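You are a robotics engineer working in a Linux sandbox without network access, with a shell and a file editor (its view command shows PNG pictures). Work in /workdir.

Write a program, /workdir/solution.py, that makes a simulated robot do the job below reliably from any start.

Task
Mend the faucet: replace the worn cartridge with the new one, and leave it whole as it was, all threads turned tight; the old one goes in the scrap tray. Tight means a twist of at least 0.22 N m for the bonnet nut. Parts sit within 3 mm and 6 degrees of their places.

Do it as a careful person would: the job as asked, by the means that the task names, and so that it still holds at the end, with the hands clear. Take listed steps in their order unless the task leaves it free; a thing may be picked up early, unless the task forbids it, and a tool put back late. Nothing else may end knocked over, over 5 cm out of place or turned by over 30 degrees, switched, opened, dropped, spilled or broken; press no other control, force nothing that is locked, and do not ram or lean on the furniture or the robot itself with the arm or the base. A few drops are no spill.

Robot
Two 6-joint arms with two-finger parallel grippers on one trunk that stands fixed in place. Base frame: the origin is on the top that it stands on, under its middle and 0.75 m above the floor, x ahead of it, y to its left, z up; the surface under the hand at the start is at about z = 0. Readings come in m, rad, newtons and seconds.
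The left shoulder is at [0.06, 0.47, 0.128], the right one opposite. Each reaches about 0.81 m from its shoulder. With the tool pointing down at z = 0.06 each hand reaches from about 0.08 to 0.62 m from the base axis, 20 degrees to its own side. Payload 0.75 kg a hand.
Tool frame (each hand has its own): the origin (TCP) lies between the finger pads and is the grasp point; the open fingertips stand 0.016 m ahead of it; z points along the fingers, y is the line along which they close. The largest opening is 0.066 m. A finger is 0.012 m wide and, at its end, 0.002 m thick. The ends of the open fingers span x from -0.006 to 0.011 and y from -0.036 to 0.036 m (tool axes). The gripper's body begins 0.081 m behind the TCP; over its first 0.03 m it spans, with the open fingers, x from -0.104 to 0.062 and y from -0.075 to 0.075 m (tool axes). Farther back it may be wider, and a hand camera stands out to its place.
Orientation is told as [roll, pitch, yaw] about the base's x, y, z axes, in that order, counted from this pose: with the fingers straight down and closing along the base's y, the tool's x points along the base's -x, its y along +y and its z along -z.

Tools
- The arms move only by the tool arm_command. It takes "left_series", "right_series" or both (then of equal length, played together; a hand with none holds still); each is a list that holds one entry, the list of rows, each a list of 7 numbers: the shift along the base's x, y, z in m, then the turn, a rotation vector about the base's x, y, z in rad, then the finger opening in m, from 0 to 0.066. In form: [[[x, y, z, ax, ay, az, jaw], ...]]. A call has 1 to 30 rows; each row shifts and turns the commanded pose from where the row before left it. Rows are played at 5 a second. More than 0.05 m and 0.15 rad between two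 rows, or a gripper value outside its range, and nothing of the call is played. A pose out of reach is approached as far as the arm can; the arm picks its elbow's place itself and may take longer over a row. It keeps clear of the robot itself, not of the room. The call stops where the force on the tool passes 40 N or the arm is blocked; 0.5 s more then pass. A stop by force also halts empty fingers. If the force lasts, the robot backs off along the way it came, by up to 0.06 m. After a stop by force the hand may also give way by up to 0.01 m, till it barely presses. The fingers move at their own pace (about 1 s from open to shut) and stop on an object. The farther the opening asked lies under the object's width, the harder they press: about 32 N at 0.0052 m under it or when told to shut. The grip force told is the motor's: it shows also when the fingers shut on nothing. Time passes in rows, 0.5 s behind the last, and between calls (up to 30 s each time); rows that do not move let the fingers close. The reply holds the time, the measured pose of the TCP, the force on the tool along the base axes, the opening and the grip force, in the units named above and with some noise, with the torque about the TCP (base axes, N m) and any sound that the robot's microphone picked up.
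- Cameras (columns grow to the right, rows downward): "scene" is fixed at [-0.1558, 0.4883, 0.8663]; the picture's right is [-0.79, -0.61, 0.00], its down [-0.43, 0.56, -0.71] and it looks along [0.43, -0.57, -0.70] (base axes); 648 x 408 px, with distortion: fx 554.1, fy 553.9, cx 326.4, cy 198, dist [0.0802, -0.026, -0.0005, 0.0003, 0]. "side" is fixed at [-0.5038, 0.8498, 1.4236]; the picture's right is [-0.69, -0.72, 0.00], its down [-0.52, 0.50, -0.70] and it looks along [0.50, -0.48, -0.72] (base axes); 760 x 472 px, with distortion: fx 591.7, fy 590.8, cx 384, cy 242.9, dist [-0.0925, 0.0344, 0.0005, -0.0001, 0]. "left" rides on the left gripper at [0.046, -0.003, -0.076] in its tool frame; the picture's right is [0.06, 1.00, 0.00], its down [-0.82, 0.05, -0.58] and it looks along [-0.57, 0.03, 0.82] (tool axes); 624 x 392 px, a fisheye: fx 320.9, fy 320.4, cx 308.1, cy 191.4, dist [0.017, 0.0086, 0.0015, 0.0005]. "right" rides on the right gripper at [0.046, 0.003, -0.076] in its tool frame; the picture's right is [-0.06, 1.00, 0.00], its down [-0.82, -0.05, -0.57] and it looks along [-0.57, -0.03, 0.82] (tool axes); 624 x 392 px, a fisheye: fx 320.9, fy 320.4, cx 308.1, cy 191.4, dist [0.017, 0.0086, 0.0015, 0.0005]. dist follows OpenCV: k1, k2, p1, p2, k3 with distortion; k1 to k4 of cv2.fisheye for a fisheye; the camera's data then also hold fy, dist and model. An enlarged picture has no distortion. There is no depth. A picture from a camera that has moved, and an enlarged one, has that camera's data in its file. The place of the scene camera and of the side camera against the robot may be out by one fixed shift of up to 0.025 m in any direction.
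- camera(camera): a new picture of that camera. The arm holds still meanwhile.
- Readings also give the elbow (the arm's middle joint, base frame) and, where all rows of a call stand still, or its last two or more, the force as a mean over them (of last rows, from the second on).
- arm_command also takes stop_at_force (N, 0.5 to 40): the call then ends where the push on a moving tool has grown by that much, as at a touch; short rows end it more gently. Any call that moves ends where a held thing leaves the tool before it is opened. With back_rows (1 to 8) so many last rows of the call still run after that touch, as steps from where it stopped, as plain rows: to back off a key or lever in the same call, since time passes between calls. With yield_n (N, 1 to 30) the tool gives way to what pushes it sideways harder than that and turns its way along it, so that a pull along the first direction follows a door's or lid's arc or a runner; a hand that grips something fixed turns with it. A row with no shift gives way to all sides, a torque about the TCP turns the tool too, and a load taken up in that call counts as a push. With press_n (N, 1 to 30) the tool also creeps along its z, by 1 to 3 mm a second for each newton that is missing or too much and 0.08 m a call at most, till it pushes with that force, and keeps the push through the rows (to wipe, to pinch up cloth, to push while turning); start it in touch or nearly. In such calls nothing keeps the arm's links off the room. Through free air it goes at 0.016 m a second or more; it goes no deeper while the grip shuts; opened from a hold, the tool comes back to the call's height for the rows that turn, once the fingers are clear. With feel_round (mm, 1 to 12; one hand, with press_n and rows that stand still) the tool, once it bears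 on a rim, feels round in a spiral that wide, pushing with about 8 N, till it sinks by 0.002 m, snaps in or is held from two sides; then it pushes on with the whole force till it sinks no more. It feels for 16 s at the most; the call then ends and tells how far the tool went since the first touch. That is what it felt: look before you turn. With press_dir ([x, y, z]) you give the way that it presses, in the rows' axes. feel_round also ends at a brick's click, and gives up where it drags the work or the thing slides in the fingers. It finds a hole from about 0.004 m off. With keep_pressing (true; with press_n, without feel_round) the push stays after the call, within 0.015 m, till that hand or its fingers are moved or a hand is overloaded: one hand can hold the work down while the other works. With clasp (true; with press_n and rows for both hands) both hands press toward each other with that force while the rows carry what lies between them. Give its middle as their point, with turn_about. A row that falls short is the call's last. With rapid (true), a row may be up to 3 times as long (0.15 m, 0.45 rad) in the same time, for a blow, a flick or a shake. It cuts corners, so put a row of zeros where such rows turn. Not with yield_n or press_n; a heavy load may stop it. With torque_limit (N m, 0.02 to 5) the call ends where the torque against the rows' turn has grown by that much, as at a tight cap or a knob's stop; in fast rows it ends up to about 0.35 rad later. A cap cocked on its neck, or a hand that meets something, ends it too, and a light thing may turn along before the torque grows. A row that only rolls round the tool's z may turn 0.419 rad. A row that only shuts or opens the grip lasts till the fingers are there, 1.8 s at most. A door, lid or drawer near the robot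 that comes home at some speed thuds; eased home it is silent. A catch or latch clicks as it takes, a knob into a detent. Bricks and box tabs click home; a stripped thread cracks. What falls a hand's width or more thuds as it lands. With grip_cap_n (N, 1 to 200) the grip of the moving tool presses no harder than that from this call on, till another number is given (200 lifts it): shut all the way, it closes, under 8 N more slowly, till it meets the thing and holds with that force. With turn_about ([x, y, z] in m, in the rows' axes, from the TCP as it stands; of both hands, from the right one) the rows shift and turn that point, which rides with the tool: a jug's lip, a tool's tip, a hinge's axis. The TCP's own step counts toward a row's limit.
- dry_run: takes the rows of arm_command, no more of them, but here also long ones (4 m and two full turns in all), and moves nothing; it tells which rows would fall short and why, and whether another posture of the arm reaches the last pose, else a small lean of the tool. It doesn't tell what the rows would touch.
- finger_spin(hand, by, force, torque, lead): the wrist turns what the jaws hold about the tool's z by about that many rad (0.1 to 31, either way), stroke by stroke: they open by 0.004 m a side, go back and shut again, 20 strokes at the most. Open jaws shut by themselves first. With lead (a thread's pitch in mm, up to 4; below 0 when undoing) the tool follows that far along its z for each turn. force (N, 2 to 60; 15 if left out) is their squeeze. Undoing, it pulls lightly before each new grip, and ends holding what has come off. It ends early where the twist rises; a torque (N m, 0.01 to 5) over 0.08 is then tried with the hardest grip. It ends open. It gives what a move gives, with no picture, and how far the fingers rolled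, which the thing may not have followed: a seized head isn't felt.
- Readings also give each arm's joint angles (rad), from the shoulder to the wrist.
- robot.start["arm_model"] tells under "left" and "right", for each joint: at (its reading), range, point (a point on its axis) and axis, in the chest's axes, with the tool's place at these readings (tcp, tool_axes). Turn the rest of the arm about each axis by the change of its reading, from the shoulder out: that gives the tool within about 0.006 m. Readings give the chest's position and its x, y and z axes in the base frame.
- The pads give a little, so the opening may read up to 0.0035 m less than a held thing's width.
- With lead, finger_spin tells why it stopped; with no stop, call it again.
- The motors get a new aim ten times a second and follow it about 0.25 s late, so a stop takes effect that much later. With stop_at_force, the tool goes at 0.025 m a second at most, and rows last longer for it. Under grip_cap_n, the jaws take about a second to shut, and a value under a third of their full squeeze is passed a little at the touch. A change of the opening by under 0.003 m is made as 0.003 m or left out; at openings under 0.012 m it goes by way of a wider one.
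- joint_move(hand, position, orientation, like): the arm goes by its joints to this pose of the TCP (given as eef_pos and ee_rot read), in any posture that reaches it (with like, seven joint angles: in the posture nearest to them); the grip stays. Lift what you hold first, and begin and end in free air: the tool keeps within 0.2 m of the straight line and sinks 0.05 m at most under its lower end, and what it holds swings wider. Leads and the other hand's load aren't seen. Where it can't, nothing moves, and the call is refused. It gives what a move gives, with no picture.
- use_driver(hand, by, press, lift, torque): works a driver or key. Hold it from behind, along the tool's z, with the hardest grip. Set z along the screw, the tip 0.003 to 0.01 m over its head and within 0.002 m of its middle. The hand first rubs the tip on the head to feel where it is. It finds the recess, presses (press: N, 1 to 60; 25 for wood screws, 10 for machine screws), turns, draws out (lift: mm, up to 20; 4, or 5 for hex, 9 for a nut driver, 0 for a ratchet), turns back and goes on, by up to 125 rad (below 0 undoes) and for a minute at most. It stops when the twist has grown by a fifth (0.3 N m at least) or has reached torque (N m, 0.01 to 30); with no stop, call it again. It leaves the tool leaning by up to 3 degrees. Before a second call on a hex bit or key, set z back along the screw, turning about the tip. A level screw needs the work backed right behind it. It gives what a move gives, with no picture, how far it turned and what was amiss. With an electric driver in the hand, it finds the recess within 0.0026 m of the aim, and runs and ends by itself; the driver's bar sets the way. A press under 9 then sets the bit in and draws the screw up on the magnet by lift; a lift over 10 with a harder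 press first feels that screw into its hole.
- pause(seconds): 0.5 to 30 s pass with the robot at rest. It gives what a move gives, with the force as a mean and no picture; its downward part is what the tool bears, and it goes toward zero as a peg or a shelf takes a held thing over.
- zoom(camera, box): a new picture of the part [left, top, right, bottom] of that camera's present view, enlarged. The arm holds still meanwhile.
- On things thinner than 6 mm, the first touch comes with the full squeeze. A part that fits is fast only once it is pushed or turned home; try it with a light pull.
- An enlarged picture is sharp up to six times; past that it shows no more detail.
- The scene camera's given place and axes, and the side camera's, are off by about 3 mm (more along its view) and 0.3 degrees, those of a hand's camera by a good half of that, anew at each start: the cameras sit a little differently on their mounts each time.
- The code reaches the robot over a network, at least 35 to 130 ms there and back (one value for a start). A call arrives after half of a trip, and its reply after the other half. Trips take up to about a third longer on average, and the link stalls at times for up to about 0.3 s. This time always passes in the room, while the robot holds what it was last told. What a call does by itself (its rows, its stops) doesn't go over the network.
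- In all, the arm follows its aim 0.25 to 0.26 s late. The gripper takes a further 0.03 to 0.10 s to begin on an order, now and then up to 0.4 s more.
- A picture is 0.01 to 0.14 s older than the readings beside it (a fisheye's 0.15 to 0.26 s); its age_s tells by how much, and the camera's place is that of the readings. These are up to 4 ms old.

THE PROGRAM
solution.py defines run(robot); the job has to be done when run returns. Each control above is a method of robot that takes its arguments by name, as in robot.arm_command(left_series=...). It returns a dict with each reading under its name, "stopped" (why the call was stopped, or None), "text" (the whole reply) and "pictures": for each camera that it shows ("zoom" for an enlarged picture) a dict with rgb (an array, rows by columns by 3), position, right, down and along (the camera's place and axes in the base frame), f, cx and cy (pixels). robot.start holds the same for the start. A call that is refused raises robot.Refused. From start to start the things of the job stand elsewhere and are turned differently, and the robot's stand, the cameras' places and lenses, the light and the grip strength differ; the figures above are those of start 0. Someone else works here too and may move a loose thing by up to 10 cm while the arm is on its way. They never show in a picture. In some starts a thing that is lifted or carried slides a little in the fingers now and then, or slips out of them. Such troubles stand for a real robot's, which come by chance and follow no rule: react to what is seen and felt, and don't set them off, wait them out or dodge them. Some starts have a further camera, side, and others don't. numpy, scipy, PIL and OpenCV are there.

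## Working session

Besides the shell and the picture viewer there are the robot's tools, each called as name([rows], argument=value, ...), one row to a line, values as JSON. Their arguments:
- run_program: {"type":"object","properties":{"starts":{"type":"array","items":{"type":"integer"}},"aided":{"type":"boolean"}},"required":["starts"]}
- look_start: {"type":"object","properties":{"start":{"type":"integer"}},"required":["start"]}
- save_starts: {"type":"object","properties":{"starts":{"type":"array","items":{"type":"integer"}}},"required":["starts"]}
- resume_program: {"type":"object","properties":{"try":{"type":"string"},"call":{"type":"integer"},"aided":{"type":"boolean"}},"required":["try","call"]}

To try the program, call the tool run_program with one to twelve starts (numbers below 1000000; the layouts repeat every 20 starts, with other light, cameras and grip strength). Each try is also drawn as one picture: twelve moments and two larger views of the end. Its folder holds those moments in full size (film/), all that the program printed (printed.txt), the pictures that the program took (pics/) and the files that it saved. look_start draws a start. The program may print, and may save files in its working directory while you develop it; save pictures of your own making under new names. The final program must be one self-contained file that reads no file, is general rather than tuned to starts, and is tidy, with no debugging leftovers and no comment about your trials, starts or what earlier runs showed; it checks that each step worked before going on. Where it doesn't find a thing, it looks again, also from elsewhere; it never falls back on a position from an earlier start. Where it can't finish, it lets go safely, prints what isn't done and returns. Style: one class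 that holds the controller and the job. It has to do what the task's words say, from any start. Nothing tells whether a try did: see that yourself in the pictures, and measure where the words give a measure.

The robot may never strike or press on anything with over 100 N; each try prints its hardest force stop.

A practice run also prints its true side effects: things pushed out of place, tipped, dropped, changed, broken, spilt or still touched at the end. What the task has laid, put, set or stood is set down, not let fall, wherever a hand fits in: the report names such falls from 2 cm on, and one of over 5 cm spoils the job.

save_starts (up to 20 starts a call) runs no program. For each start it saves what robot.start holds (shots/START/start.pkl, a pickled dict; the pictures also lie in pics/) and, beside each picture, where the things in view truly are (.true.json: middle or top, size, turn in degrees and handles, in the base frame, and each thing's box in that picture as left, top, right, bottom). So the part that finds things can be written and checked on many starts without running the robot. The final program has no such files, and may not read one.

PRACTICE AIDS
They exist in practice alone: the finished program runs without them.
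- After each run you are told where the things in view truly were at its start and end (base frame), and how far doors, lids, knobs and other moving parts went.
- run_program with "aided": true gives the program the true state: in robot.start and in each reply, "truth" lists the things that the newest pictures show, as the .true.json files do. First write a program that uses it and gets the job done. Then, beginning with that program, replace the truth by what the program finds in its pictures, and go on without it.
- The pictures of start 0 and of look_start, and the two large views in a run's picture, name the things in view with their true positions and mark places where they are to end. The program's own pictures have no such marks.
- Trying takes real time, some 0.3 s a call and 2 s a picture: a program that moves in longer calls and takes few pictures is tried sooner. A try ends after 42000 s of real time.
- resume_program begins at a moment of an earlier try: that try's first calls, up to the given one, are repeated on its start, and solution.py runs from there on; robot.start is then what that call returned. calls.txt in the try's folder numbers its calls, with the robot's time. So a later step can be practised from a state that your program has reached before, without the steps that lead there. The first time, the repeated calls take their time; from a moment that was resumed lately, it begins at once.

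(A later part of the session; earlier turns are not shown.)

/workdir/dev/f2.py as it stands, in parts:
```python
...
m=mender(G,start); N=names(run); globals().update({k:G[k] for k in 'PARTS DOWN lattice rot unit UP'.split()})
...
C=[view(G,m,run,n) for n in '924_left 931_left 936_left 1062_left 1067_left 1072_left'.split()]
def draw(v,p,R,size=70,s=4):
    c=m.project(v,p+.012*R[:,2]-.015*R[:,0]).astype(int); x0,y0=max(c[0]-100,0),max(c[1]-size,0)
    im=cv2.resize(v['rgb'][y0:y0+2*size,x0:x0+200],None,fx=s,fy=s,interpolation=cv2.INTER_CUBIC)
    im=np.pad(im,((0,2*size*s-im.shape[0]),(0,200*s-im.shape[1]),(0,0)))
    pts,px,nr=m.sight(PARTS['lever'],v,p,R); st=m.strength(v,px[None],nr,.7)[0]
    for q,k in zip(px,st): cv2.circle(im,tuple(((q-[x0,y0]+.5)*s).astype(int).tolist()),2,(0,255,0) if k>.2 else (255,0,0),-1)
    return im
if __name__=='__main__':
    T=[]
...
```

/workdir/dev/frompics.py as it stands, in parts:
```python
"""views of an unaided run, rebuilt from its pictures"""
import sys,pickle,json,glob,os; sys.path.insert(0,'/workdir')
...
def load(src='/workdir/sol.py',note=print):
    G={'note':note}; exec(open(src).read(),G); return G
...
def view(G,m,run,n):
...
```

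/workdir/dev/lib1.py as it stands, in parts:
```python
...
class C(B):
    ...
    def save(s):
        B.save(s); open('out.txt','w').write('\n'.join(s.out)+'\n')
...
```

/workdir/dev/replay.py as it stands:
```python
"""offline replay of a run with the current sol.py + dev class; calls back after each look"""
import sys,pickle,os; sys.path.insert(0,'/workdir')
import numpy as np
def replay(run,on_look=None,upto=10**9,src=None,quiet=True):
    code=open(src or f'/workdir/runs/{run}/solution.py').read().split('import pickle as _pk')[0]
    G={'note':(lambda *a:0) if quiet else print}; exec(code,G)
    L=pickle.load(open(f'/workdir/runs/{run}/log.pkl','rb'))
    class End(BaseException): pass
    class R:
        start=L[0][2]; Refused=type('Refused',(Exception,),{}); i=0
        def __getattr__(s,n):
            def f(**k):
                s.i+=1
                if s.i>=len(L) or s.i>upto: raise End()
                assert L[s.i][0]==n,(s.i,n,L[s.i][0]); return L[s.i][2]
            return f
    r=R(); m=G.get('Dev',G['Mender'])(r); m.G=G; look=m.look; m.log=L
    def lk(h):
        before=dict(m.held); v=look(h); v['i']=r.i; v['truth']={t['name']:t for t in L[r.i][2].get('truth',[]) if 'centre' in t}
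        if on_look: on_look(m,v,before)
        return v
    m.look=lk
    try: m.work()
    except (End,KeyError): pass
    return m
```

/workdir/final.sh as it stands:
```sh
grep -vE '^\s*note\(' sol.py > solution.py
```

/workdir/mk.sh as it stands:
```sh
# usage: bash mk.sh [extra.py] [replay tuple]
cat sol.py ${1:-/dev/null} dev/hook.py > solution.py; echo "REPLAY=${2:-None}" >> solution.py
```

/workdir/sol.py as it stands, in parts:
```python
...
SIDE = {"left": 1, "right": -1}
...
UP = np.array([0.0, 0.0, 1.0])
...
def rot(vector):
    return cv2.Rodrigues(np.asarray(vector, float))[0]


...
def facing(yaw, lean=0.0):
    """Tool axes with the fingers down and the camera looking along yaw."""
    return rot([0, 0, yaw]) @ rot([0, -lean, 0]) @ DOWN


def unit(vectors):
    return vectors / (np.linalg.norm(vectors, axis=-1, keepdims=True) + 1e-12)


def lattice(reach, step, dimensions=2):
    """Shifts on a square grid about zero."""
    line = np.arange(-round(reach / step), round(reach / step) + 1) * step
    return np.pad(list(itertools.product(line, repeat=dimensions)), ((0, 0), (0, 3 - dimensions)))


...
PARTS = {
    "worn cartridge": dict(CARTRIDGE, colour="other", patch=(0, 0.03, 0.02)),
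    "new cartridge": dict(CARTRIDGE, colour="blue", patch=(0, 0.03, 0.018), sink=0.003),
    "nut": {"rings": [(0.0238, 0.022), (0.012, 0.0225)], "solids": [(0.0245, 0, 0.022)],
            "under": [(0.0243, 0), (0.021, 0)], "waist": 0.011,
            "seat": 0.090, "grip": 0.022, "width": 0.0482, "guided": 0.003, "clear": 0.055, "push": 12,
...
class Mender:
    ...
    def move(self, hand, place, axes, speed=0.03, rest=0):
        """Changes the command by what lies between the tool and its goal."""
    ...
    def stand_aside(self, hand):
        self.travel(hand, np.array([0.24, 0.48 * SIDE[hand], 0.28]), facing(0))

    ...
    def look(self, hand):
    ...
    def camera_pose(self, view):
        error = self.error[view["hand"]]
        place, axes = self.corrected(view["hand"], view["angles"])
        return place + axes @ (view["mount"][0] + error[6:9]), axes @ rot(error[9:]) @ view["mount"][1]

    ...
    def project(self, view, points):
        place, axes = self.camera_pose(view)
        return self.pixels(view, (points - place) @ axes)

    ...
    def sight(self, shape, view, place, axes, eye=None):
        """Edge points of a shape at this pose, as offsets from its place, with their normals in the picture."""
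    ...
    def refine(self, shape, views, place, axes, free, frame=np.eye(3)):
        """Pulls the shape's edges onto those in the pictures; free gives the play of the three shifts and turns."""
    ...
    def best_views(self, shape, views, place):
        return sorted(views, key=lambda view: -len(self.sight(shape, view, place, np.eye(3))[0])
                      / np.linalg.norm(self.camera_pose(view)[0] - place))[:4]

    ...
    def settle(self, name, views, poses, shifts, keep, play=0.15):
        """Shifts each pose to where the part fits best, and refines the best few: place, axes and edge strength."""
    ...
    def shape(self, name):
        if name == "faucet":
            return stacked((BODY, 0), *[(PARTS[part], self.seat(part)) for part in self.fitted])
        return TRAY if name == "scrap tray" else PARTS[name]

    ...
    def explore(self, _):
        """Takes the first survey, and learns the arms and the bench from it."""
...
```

View /tmp/a.png

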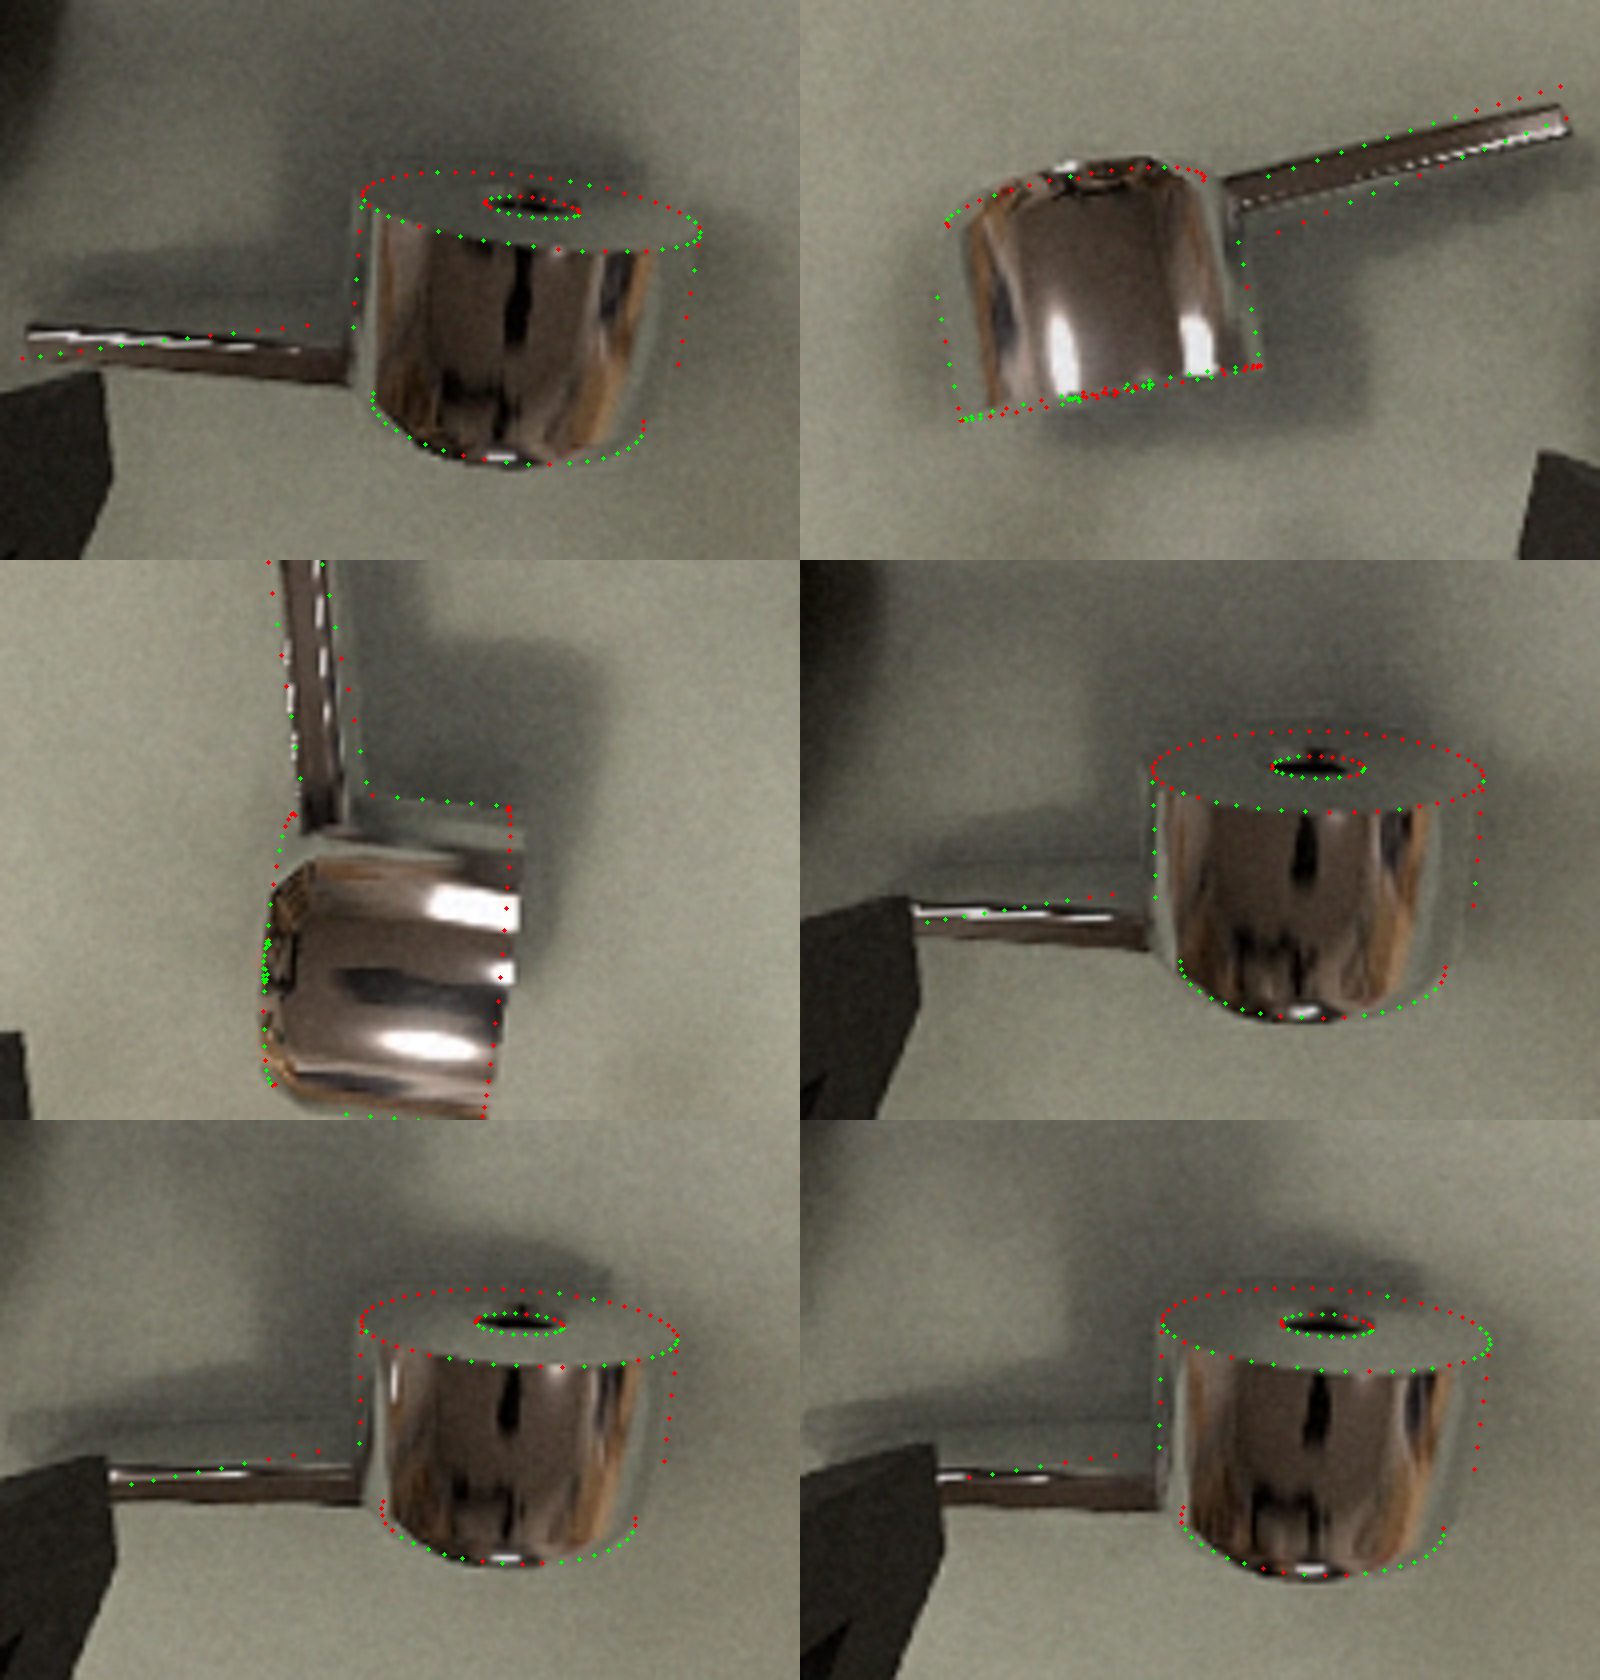

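```bash
cd /workdir && cat > dev/f3.py <<'E'
from f2 import *
Ro=G['Rotation']
x=unit(np.array([.98,.04,.18])); z=unit(np.array([.04,-1,0])); R0=Ro.from_matrix(np.c_[x,np.cross(z,x),z]).as_matrix(); p0=np.array([.111,-.034,.015])-R0@[-.026,0,.018]
print(p0)
S=[view(G,m,run,n) for n in N if 873<=int(n.split('_')[0])<=918]; S=m.best_views(PARTS['lever'],S,p0)
for name,V in(('close',C),('survey',S)):
  best=[]
  for dz in(-.006,-.003,0,.003):
    for roll in(-.15,0,.1):
        p,R,s=m.settle('lever',V,[(p0+dz*UP,R0@rot([0,0,roll]))],lattice(.004,.001),1)[0]; best.append((s,p,R)); print(name,dz,roll,p,R[:,0],R[:,2],round(s,3))
  if name=='close': _,pb,Rb=max(best,key=lambda b:b[0])
T=[draw(v,pb,Rb) for v in C[:4]]+[draw(v,pb,Rb) for v in S[:2]]
Image.fromarray(np.vstack([np.hstack(T[i:i+2]) for i in(0,2,4)])).save('/tmp/a.png')
E
cd dev && time python f3.py
```

```text
[ 0.1358 -0.015   0.0197]
close -0.006 -0.15 [ 0.137  -0.0182  0.0142] [0.997  0.0665 0.0388] [ 0.0656 -0.9975  0.0254] 0.19
close -0.006 0 [ 0.137  -0.0181  0.0142] [0.9858 0.0799 0.1474] [ 0.078  -0.9968  0.0183] 0.192
close -0.006 0.1 [ 0.1369 -0.0177  0.0147] [0.9181 0.0573 0.3921] [ 0.0627 -0.998  -0.0009] 0.0
close -0.003 -0.15 [ 0.137  -0.0179  0.0147] [0.9979 0.0645 0.0068] [ 0.0644 -0.9979  0.0099] 0.187
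close -0.003 0 [ 0.1369 -0.0178  0.0147] [0.9848 0.0739 0.1575] [ 0.0737 -0.9973  0.007 ] 0.186
close -0.003 0.1 [ 0.1369 -0.0175  0.0152] [0.9351 0.0461 0.3514] [ 0.0509 -0.9987 -0.0042] 0.0
close 0 -0.15 [ 0.137  -0.0175  0.0153] [ 0.9979  0.062  -0.0193] [ 0.0619 -0.9981 -0.0042] 0.193
close 0 0 [ 0.1367 -0.0174  0.0159] [0.9944 0.031  0.1015] [ 0.0315 -0.9995 -0.0031] 0.166
close 0 0.1 [ 0.1367 -0.0173  0.0158] [0.9511 0.033  0.3072] [ 0.0365 -0.9993 -0.0056] 0.0
close 0.003 -0.15 [ 0.1378 -0.0132  0.0239] [ 0.994   0.0467 -0.0989] [ 0.0385 -0.9958 -0.0833] 0.126
close 0.003 0 [ 0.1378 -0.0133  0.0236] [0.9903 0.029  0.1357] [ 0.0403 -0.9959 -0.0812] 0.132
close 0.003 0.1 [ 0.1378 -0.0134  0.0233] [0.9771 0.0243 0.2113] [ 0.0428 -0.9956 -0.0831] 0.14
survey -0.006 -0.15 [ 0.1359 -0.0201  0.0126] [ 0.9974  0.0583 -0.0413] [ 0.0579 -0.9983 -0.009 ] 0.252
survey -0.006 0 [ 0.136  -0.0203  0.0123] [0.9994 0.0189 0.0289] [ 0.0194 -0.9996 -0.018 ] 0.227
survey -0.006 0.1 [ 0.1358 -0.0206  0.0117] [0.9734 0.0373 0.226 ] [ 0.048  -0.998  -0.0419] 0.235
survey -0.003 -0.15 [ 0.1371 -0.0179  0.0157] [ 0.9969  0.0379 -0.0696] [ 0.0372 -0.9992 -0.0116] 0.227
survey -0.003 0 [ 0.1376 -0.0167  0.0176] [0.9914 0.0654 0.1135] [ 0.0688 -0.9973 -0.0267] 0.222
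survey -0.003 0.1 [ 0.1379 -0.0164  0.0178] [0.9737 0.0137 0.2274] [ 0.0201 -0.9995 -0.0258] 0.238
survey 0 -0.15 [ 0.1379 -0.0163  0.0181] [ 0.9977  0.0553 -0.0403] [ 0.0541 -0.9981 -0.0305] 0.224
survey 0 0 [ 0.1379 -0.016   0.0185] [0.999  0.0237 0.0366] [ 0.025  -0.999  -0.0366] 0.233
survey 0 0.1 [ 0.138  -0.016   0.0184] [0.9666 0.0042 0.2562] [ 0.0129 -0.9994 -0.0325] 0.244
survey 0.003 -0.15 [ 0.1381 -0.0159  0.0187] [ 0.9979  0.0569 -0.0296] [ 0.0558 -0.9977 -0.0382] 0.22
survey 0.003 0 [ 0.1379 -0.0159  0.0186] [0.9993 0.0366 0.0083] [ 0.0369 -0.9986 -0.0391] 0.23
survey 0.003 0.1 [ 0.1381 -0.0157  0.0188] [ 0.9842 -0.0284  0.1749] [-0.022  -0.999  -0.0387] 0.239
real	0m2.750s
user	0m2.734s
sys	0m0.203s
```

View /tmp/a.png

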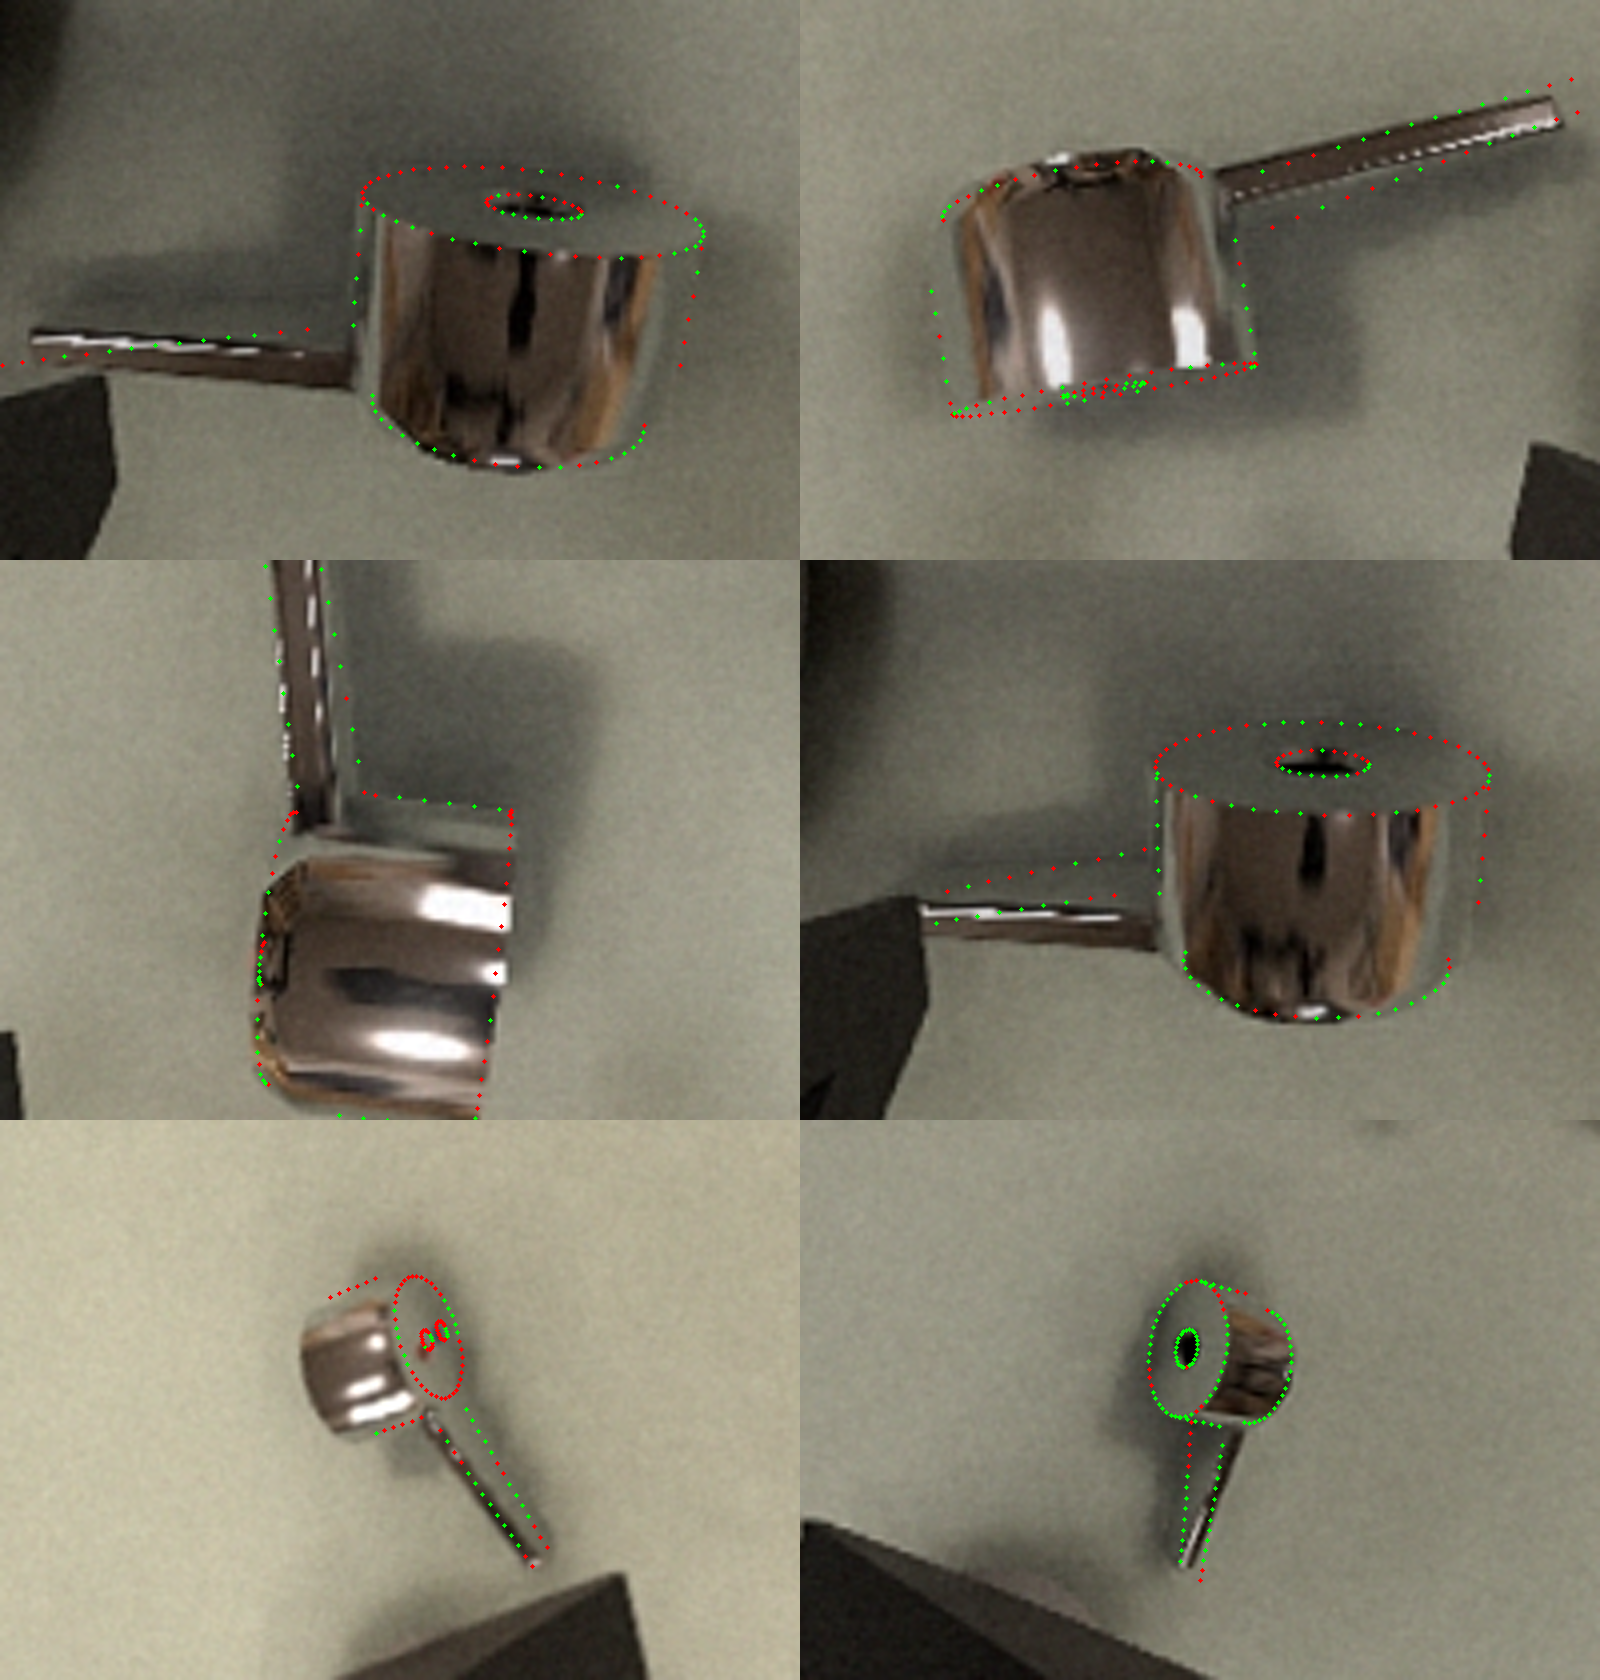

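```bash
cd /workdir && cat > dev/d9.py <<'E'
class Dev(Mender):
    def work(self):
        self.explore(0)
        place,yaw=self.places["faucet"]
        c=place+0.147*UP-0.026*rot(yaw*UP)[:,0]
        for hand,lean in (("right",55),("right",30),("left",55),("left",10)):
            axes=facing(yaw-SIDE[hand]*np.pi/2,np.radians(lean))
            along=axes@unit(np.array([-0.57,0,0.82]))
            tcp=c-0.17*along-axes@[0.046,0,-0.076]
            self.move(hand,tcp+0.08*UP,axes); self.move(hand,tcp,axes,rest=3); self.move(hand,tcp,axes,rest=3)
            v=self.look(hand); x,y=self.project(v,c)
            self.robot.zoom(camera=hand,box=[int(x-110),int(y-69),int(x+110),int(y+69)])
            self.move(hand,tcp+0.08*UP,axes); self.stand_aside(hand)
E
bash mk.sh dev/d9.py
```

```text
(no output)
```

run_program(starts=[100], aided=true)

```text
start 100: the program ran to its end; ended at 151 s after 78 calls; force stops 0; side effects: none; picture: runs/032_start100/film.png
truly, at the start (base frame, m): spare faucet middle [0.339, -0.077, 0.05], turned -90.0 degrees; new cartridge middle [0.307, 0.145, 0.042], turned 156.0 degrees; trim dome middle [0.368, -0.077, 0.105], turned -90.0 degrees; mixer lever middle [0.342, -0.077, 0.144], turned -90.0 degrees; scrap tray top [0.368, -0.296, 0.004], turned -90.0 degrees; scrap tray middle [0.368, -0.296, 0.013], turned -90.0 degrees; parts tray middle [0.351, 0.206, 0.005], turned -94.0 degrees; faucet leaflet middle [0.566, -0.048, 0.133], turned -87.0 degrees
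truly, at the end (base frame, m): spare faucet middle [0.339, -0.077, 0.05], turned -90.0 degrees; new cartridge middle [0.307, 0.145, 0.042], turned 156.0 degrees; trim dome middle [0.368, -0.077, 0.105], turned -90.0 degrees; mixer lever middle [0.342, -0.077, 0.144], turned -90.0 degrees; scrap tray top [0.368, -0.296, 0.004], turned -90.0 degrees; orange t-shirt middle [0.436, 0.453, 0.036], its own corners (two of the hem, then the upper outer ends) [[0.44, 0.374, 0.005], [0.432, 0.446, 0.005], [0.534, 0.502, 0.005], [0.359, 0.398, 0.005]], the middle of its top edge [0.459, 0.537, 0.009], 21% lying open; washing tub middle [0.445, 0.45, 0.035], turned -90.0 degrees; scrap tray middle [0.368, -0.296, 0.013], turned -90.0 degrees; parts tray middle [0.351, 0.206, 0.005], turned -94.0 degrees
```

```bash
cd /workdir && bash final.sh && cat > dev/f4.py <<'E'
from frompics import *
import cv2
G=load(note=lambda *a:0); L=pickle.load(open('/workdir/runs/032_start100/log.pkl','rb'))
from replay import replay
views=[]; m=replay('032_start100',lambda m,v,b:views.append(v)); views=views[22:]
Z=[r['pictures']['zoom'] for n,k,r in L if n=='zoom']; rot,UP=G['rot'],G['UP']
P=G['PARTS']['lever']; place,yaw=m.places['faucet']; T=[]
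def tozoom(v,z,pts):
    eye,ax=m.camera_pose(v); c=(pts-eye)@ax
    raw=L[v['i']][2]['pictures'][v['hand']]; A=np.array([raw[k] for k in('right','down','along')]).T; B=np.array([z[k] for k in('right','down','along')]).T
    c=c@A.T@B; return c[:,:2]/c[:,2:]*z['f']+[z['cx'],z['cy']]
poses=[]
if __name__=='__main__':
  for v,z in zip(views,Z):
    p,R=place+.126*UP,rot(yaw*UP)
    for _ in range(2): p,R,s=m.refine(dict(P,lines=[]),[v],p,R,[.002]*3+[0,0,0])
    print(p-place,s,z['rgb'].shape); im=z['rgb'].copy(); k=960/im.shape[1]; im=cv2.resize(im,None,fx=k,fy=k,interpolation=cv2.INTER_CUBIC)
    pts=m.sight(P,v,p,R)[0]
    for q in tozoom(v,z,p+pts): cv2.circle(im,tuple(((q+.5)*k).astype(int).tolist()),2,(0,255,0),-1)
    T.append(im)
  h=min(t.shape[0] for t in T); T=[t[:h] for t in T]
  Image.fromarray(np.vstack([np.hstack(T[:2]),np.hstack(T[2:])])).save('/tmp/a.png')
E
cd dev; python f4.py
```

```text
[-0.0001 -0.0025  0.1248] 0.2539566282250405 (624, 624, 3)
[-0.0001  0.0008  0.125 ] 0.307924990224612 (624, 624, 3)
[ 0.0008 -0.0039  0.125 ] 0.21062661378080652 (624, 624, 3)
[-0.0007 -0.0017  0.1254] 0.40967903544945367 (624, 624, 3)
```

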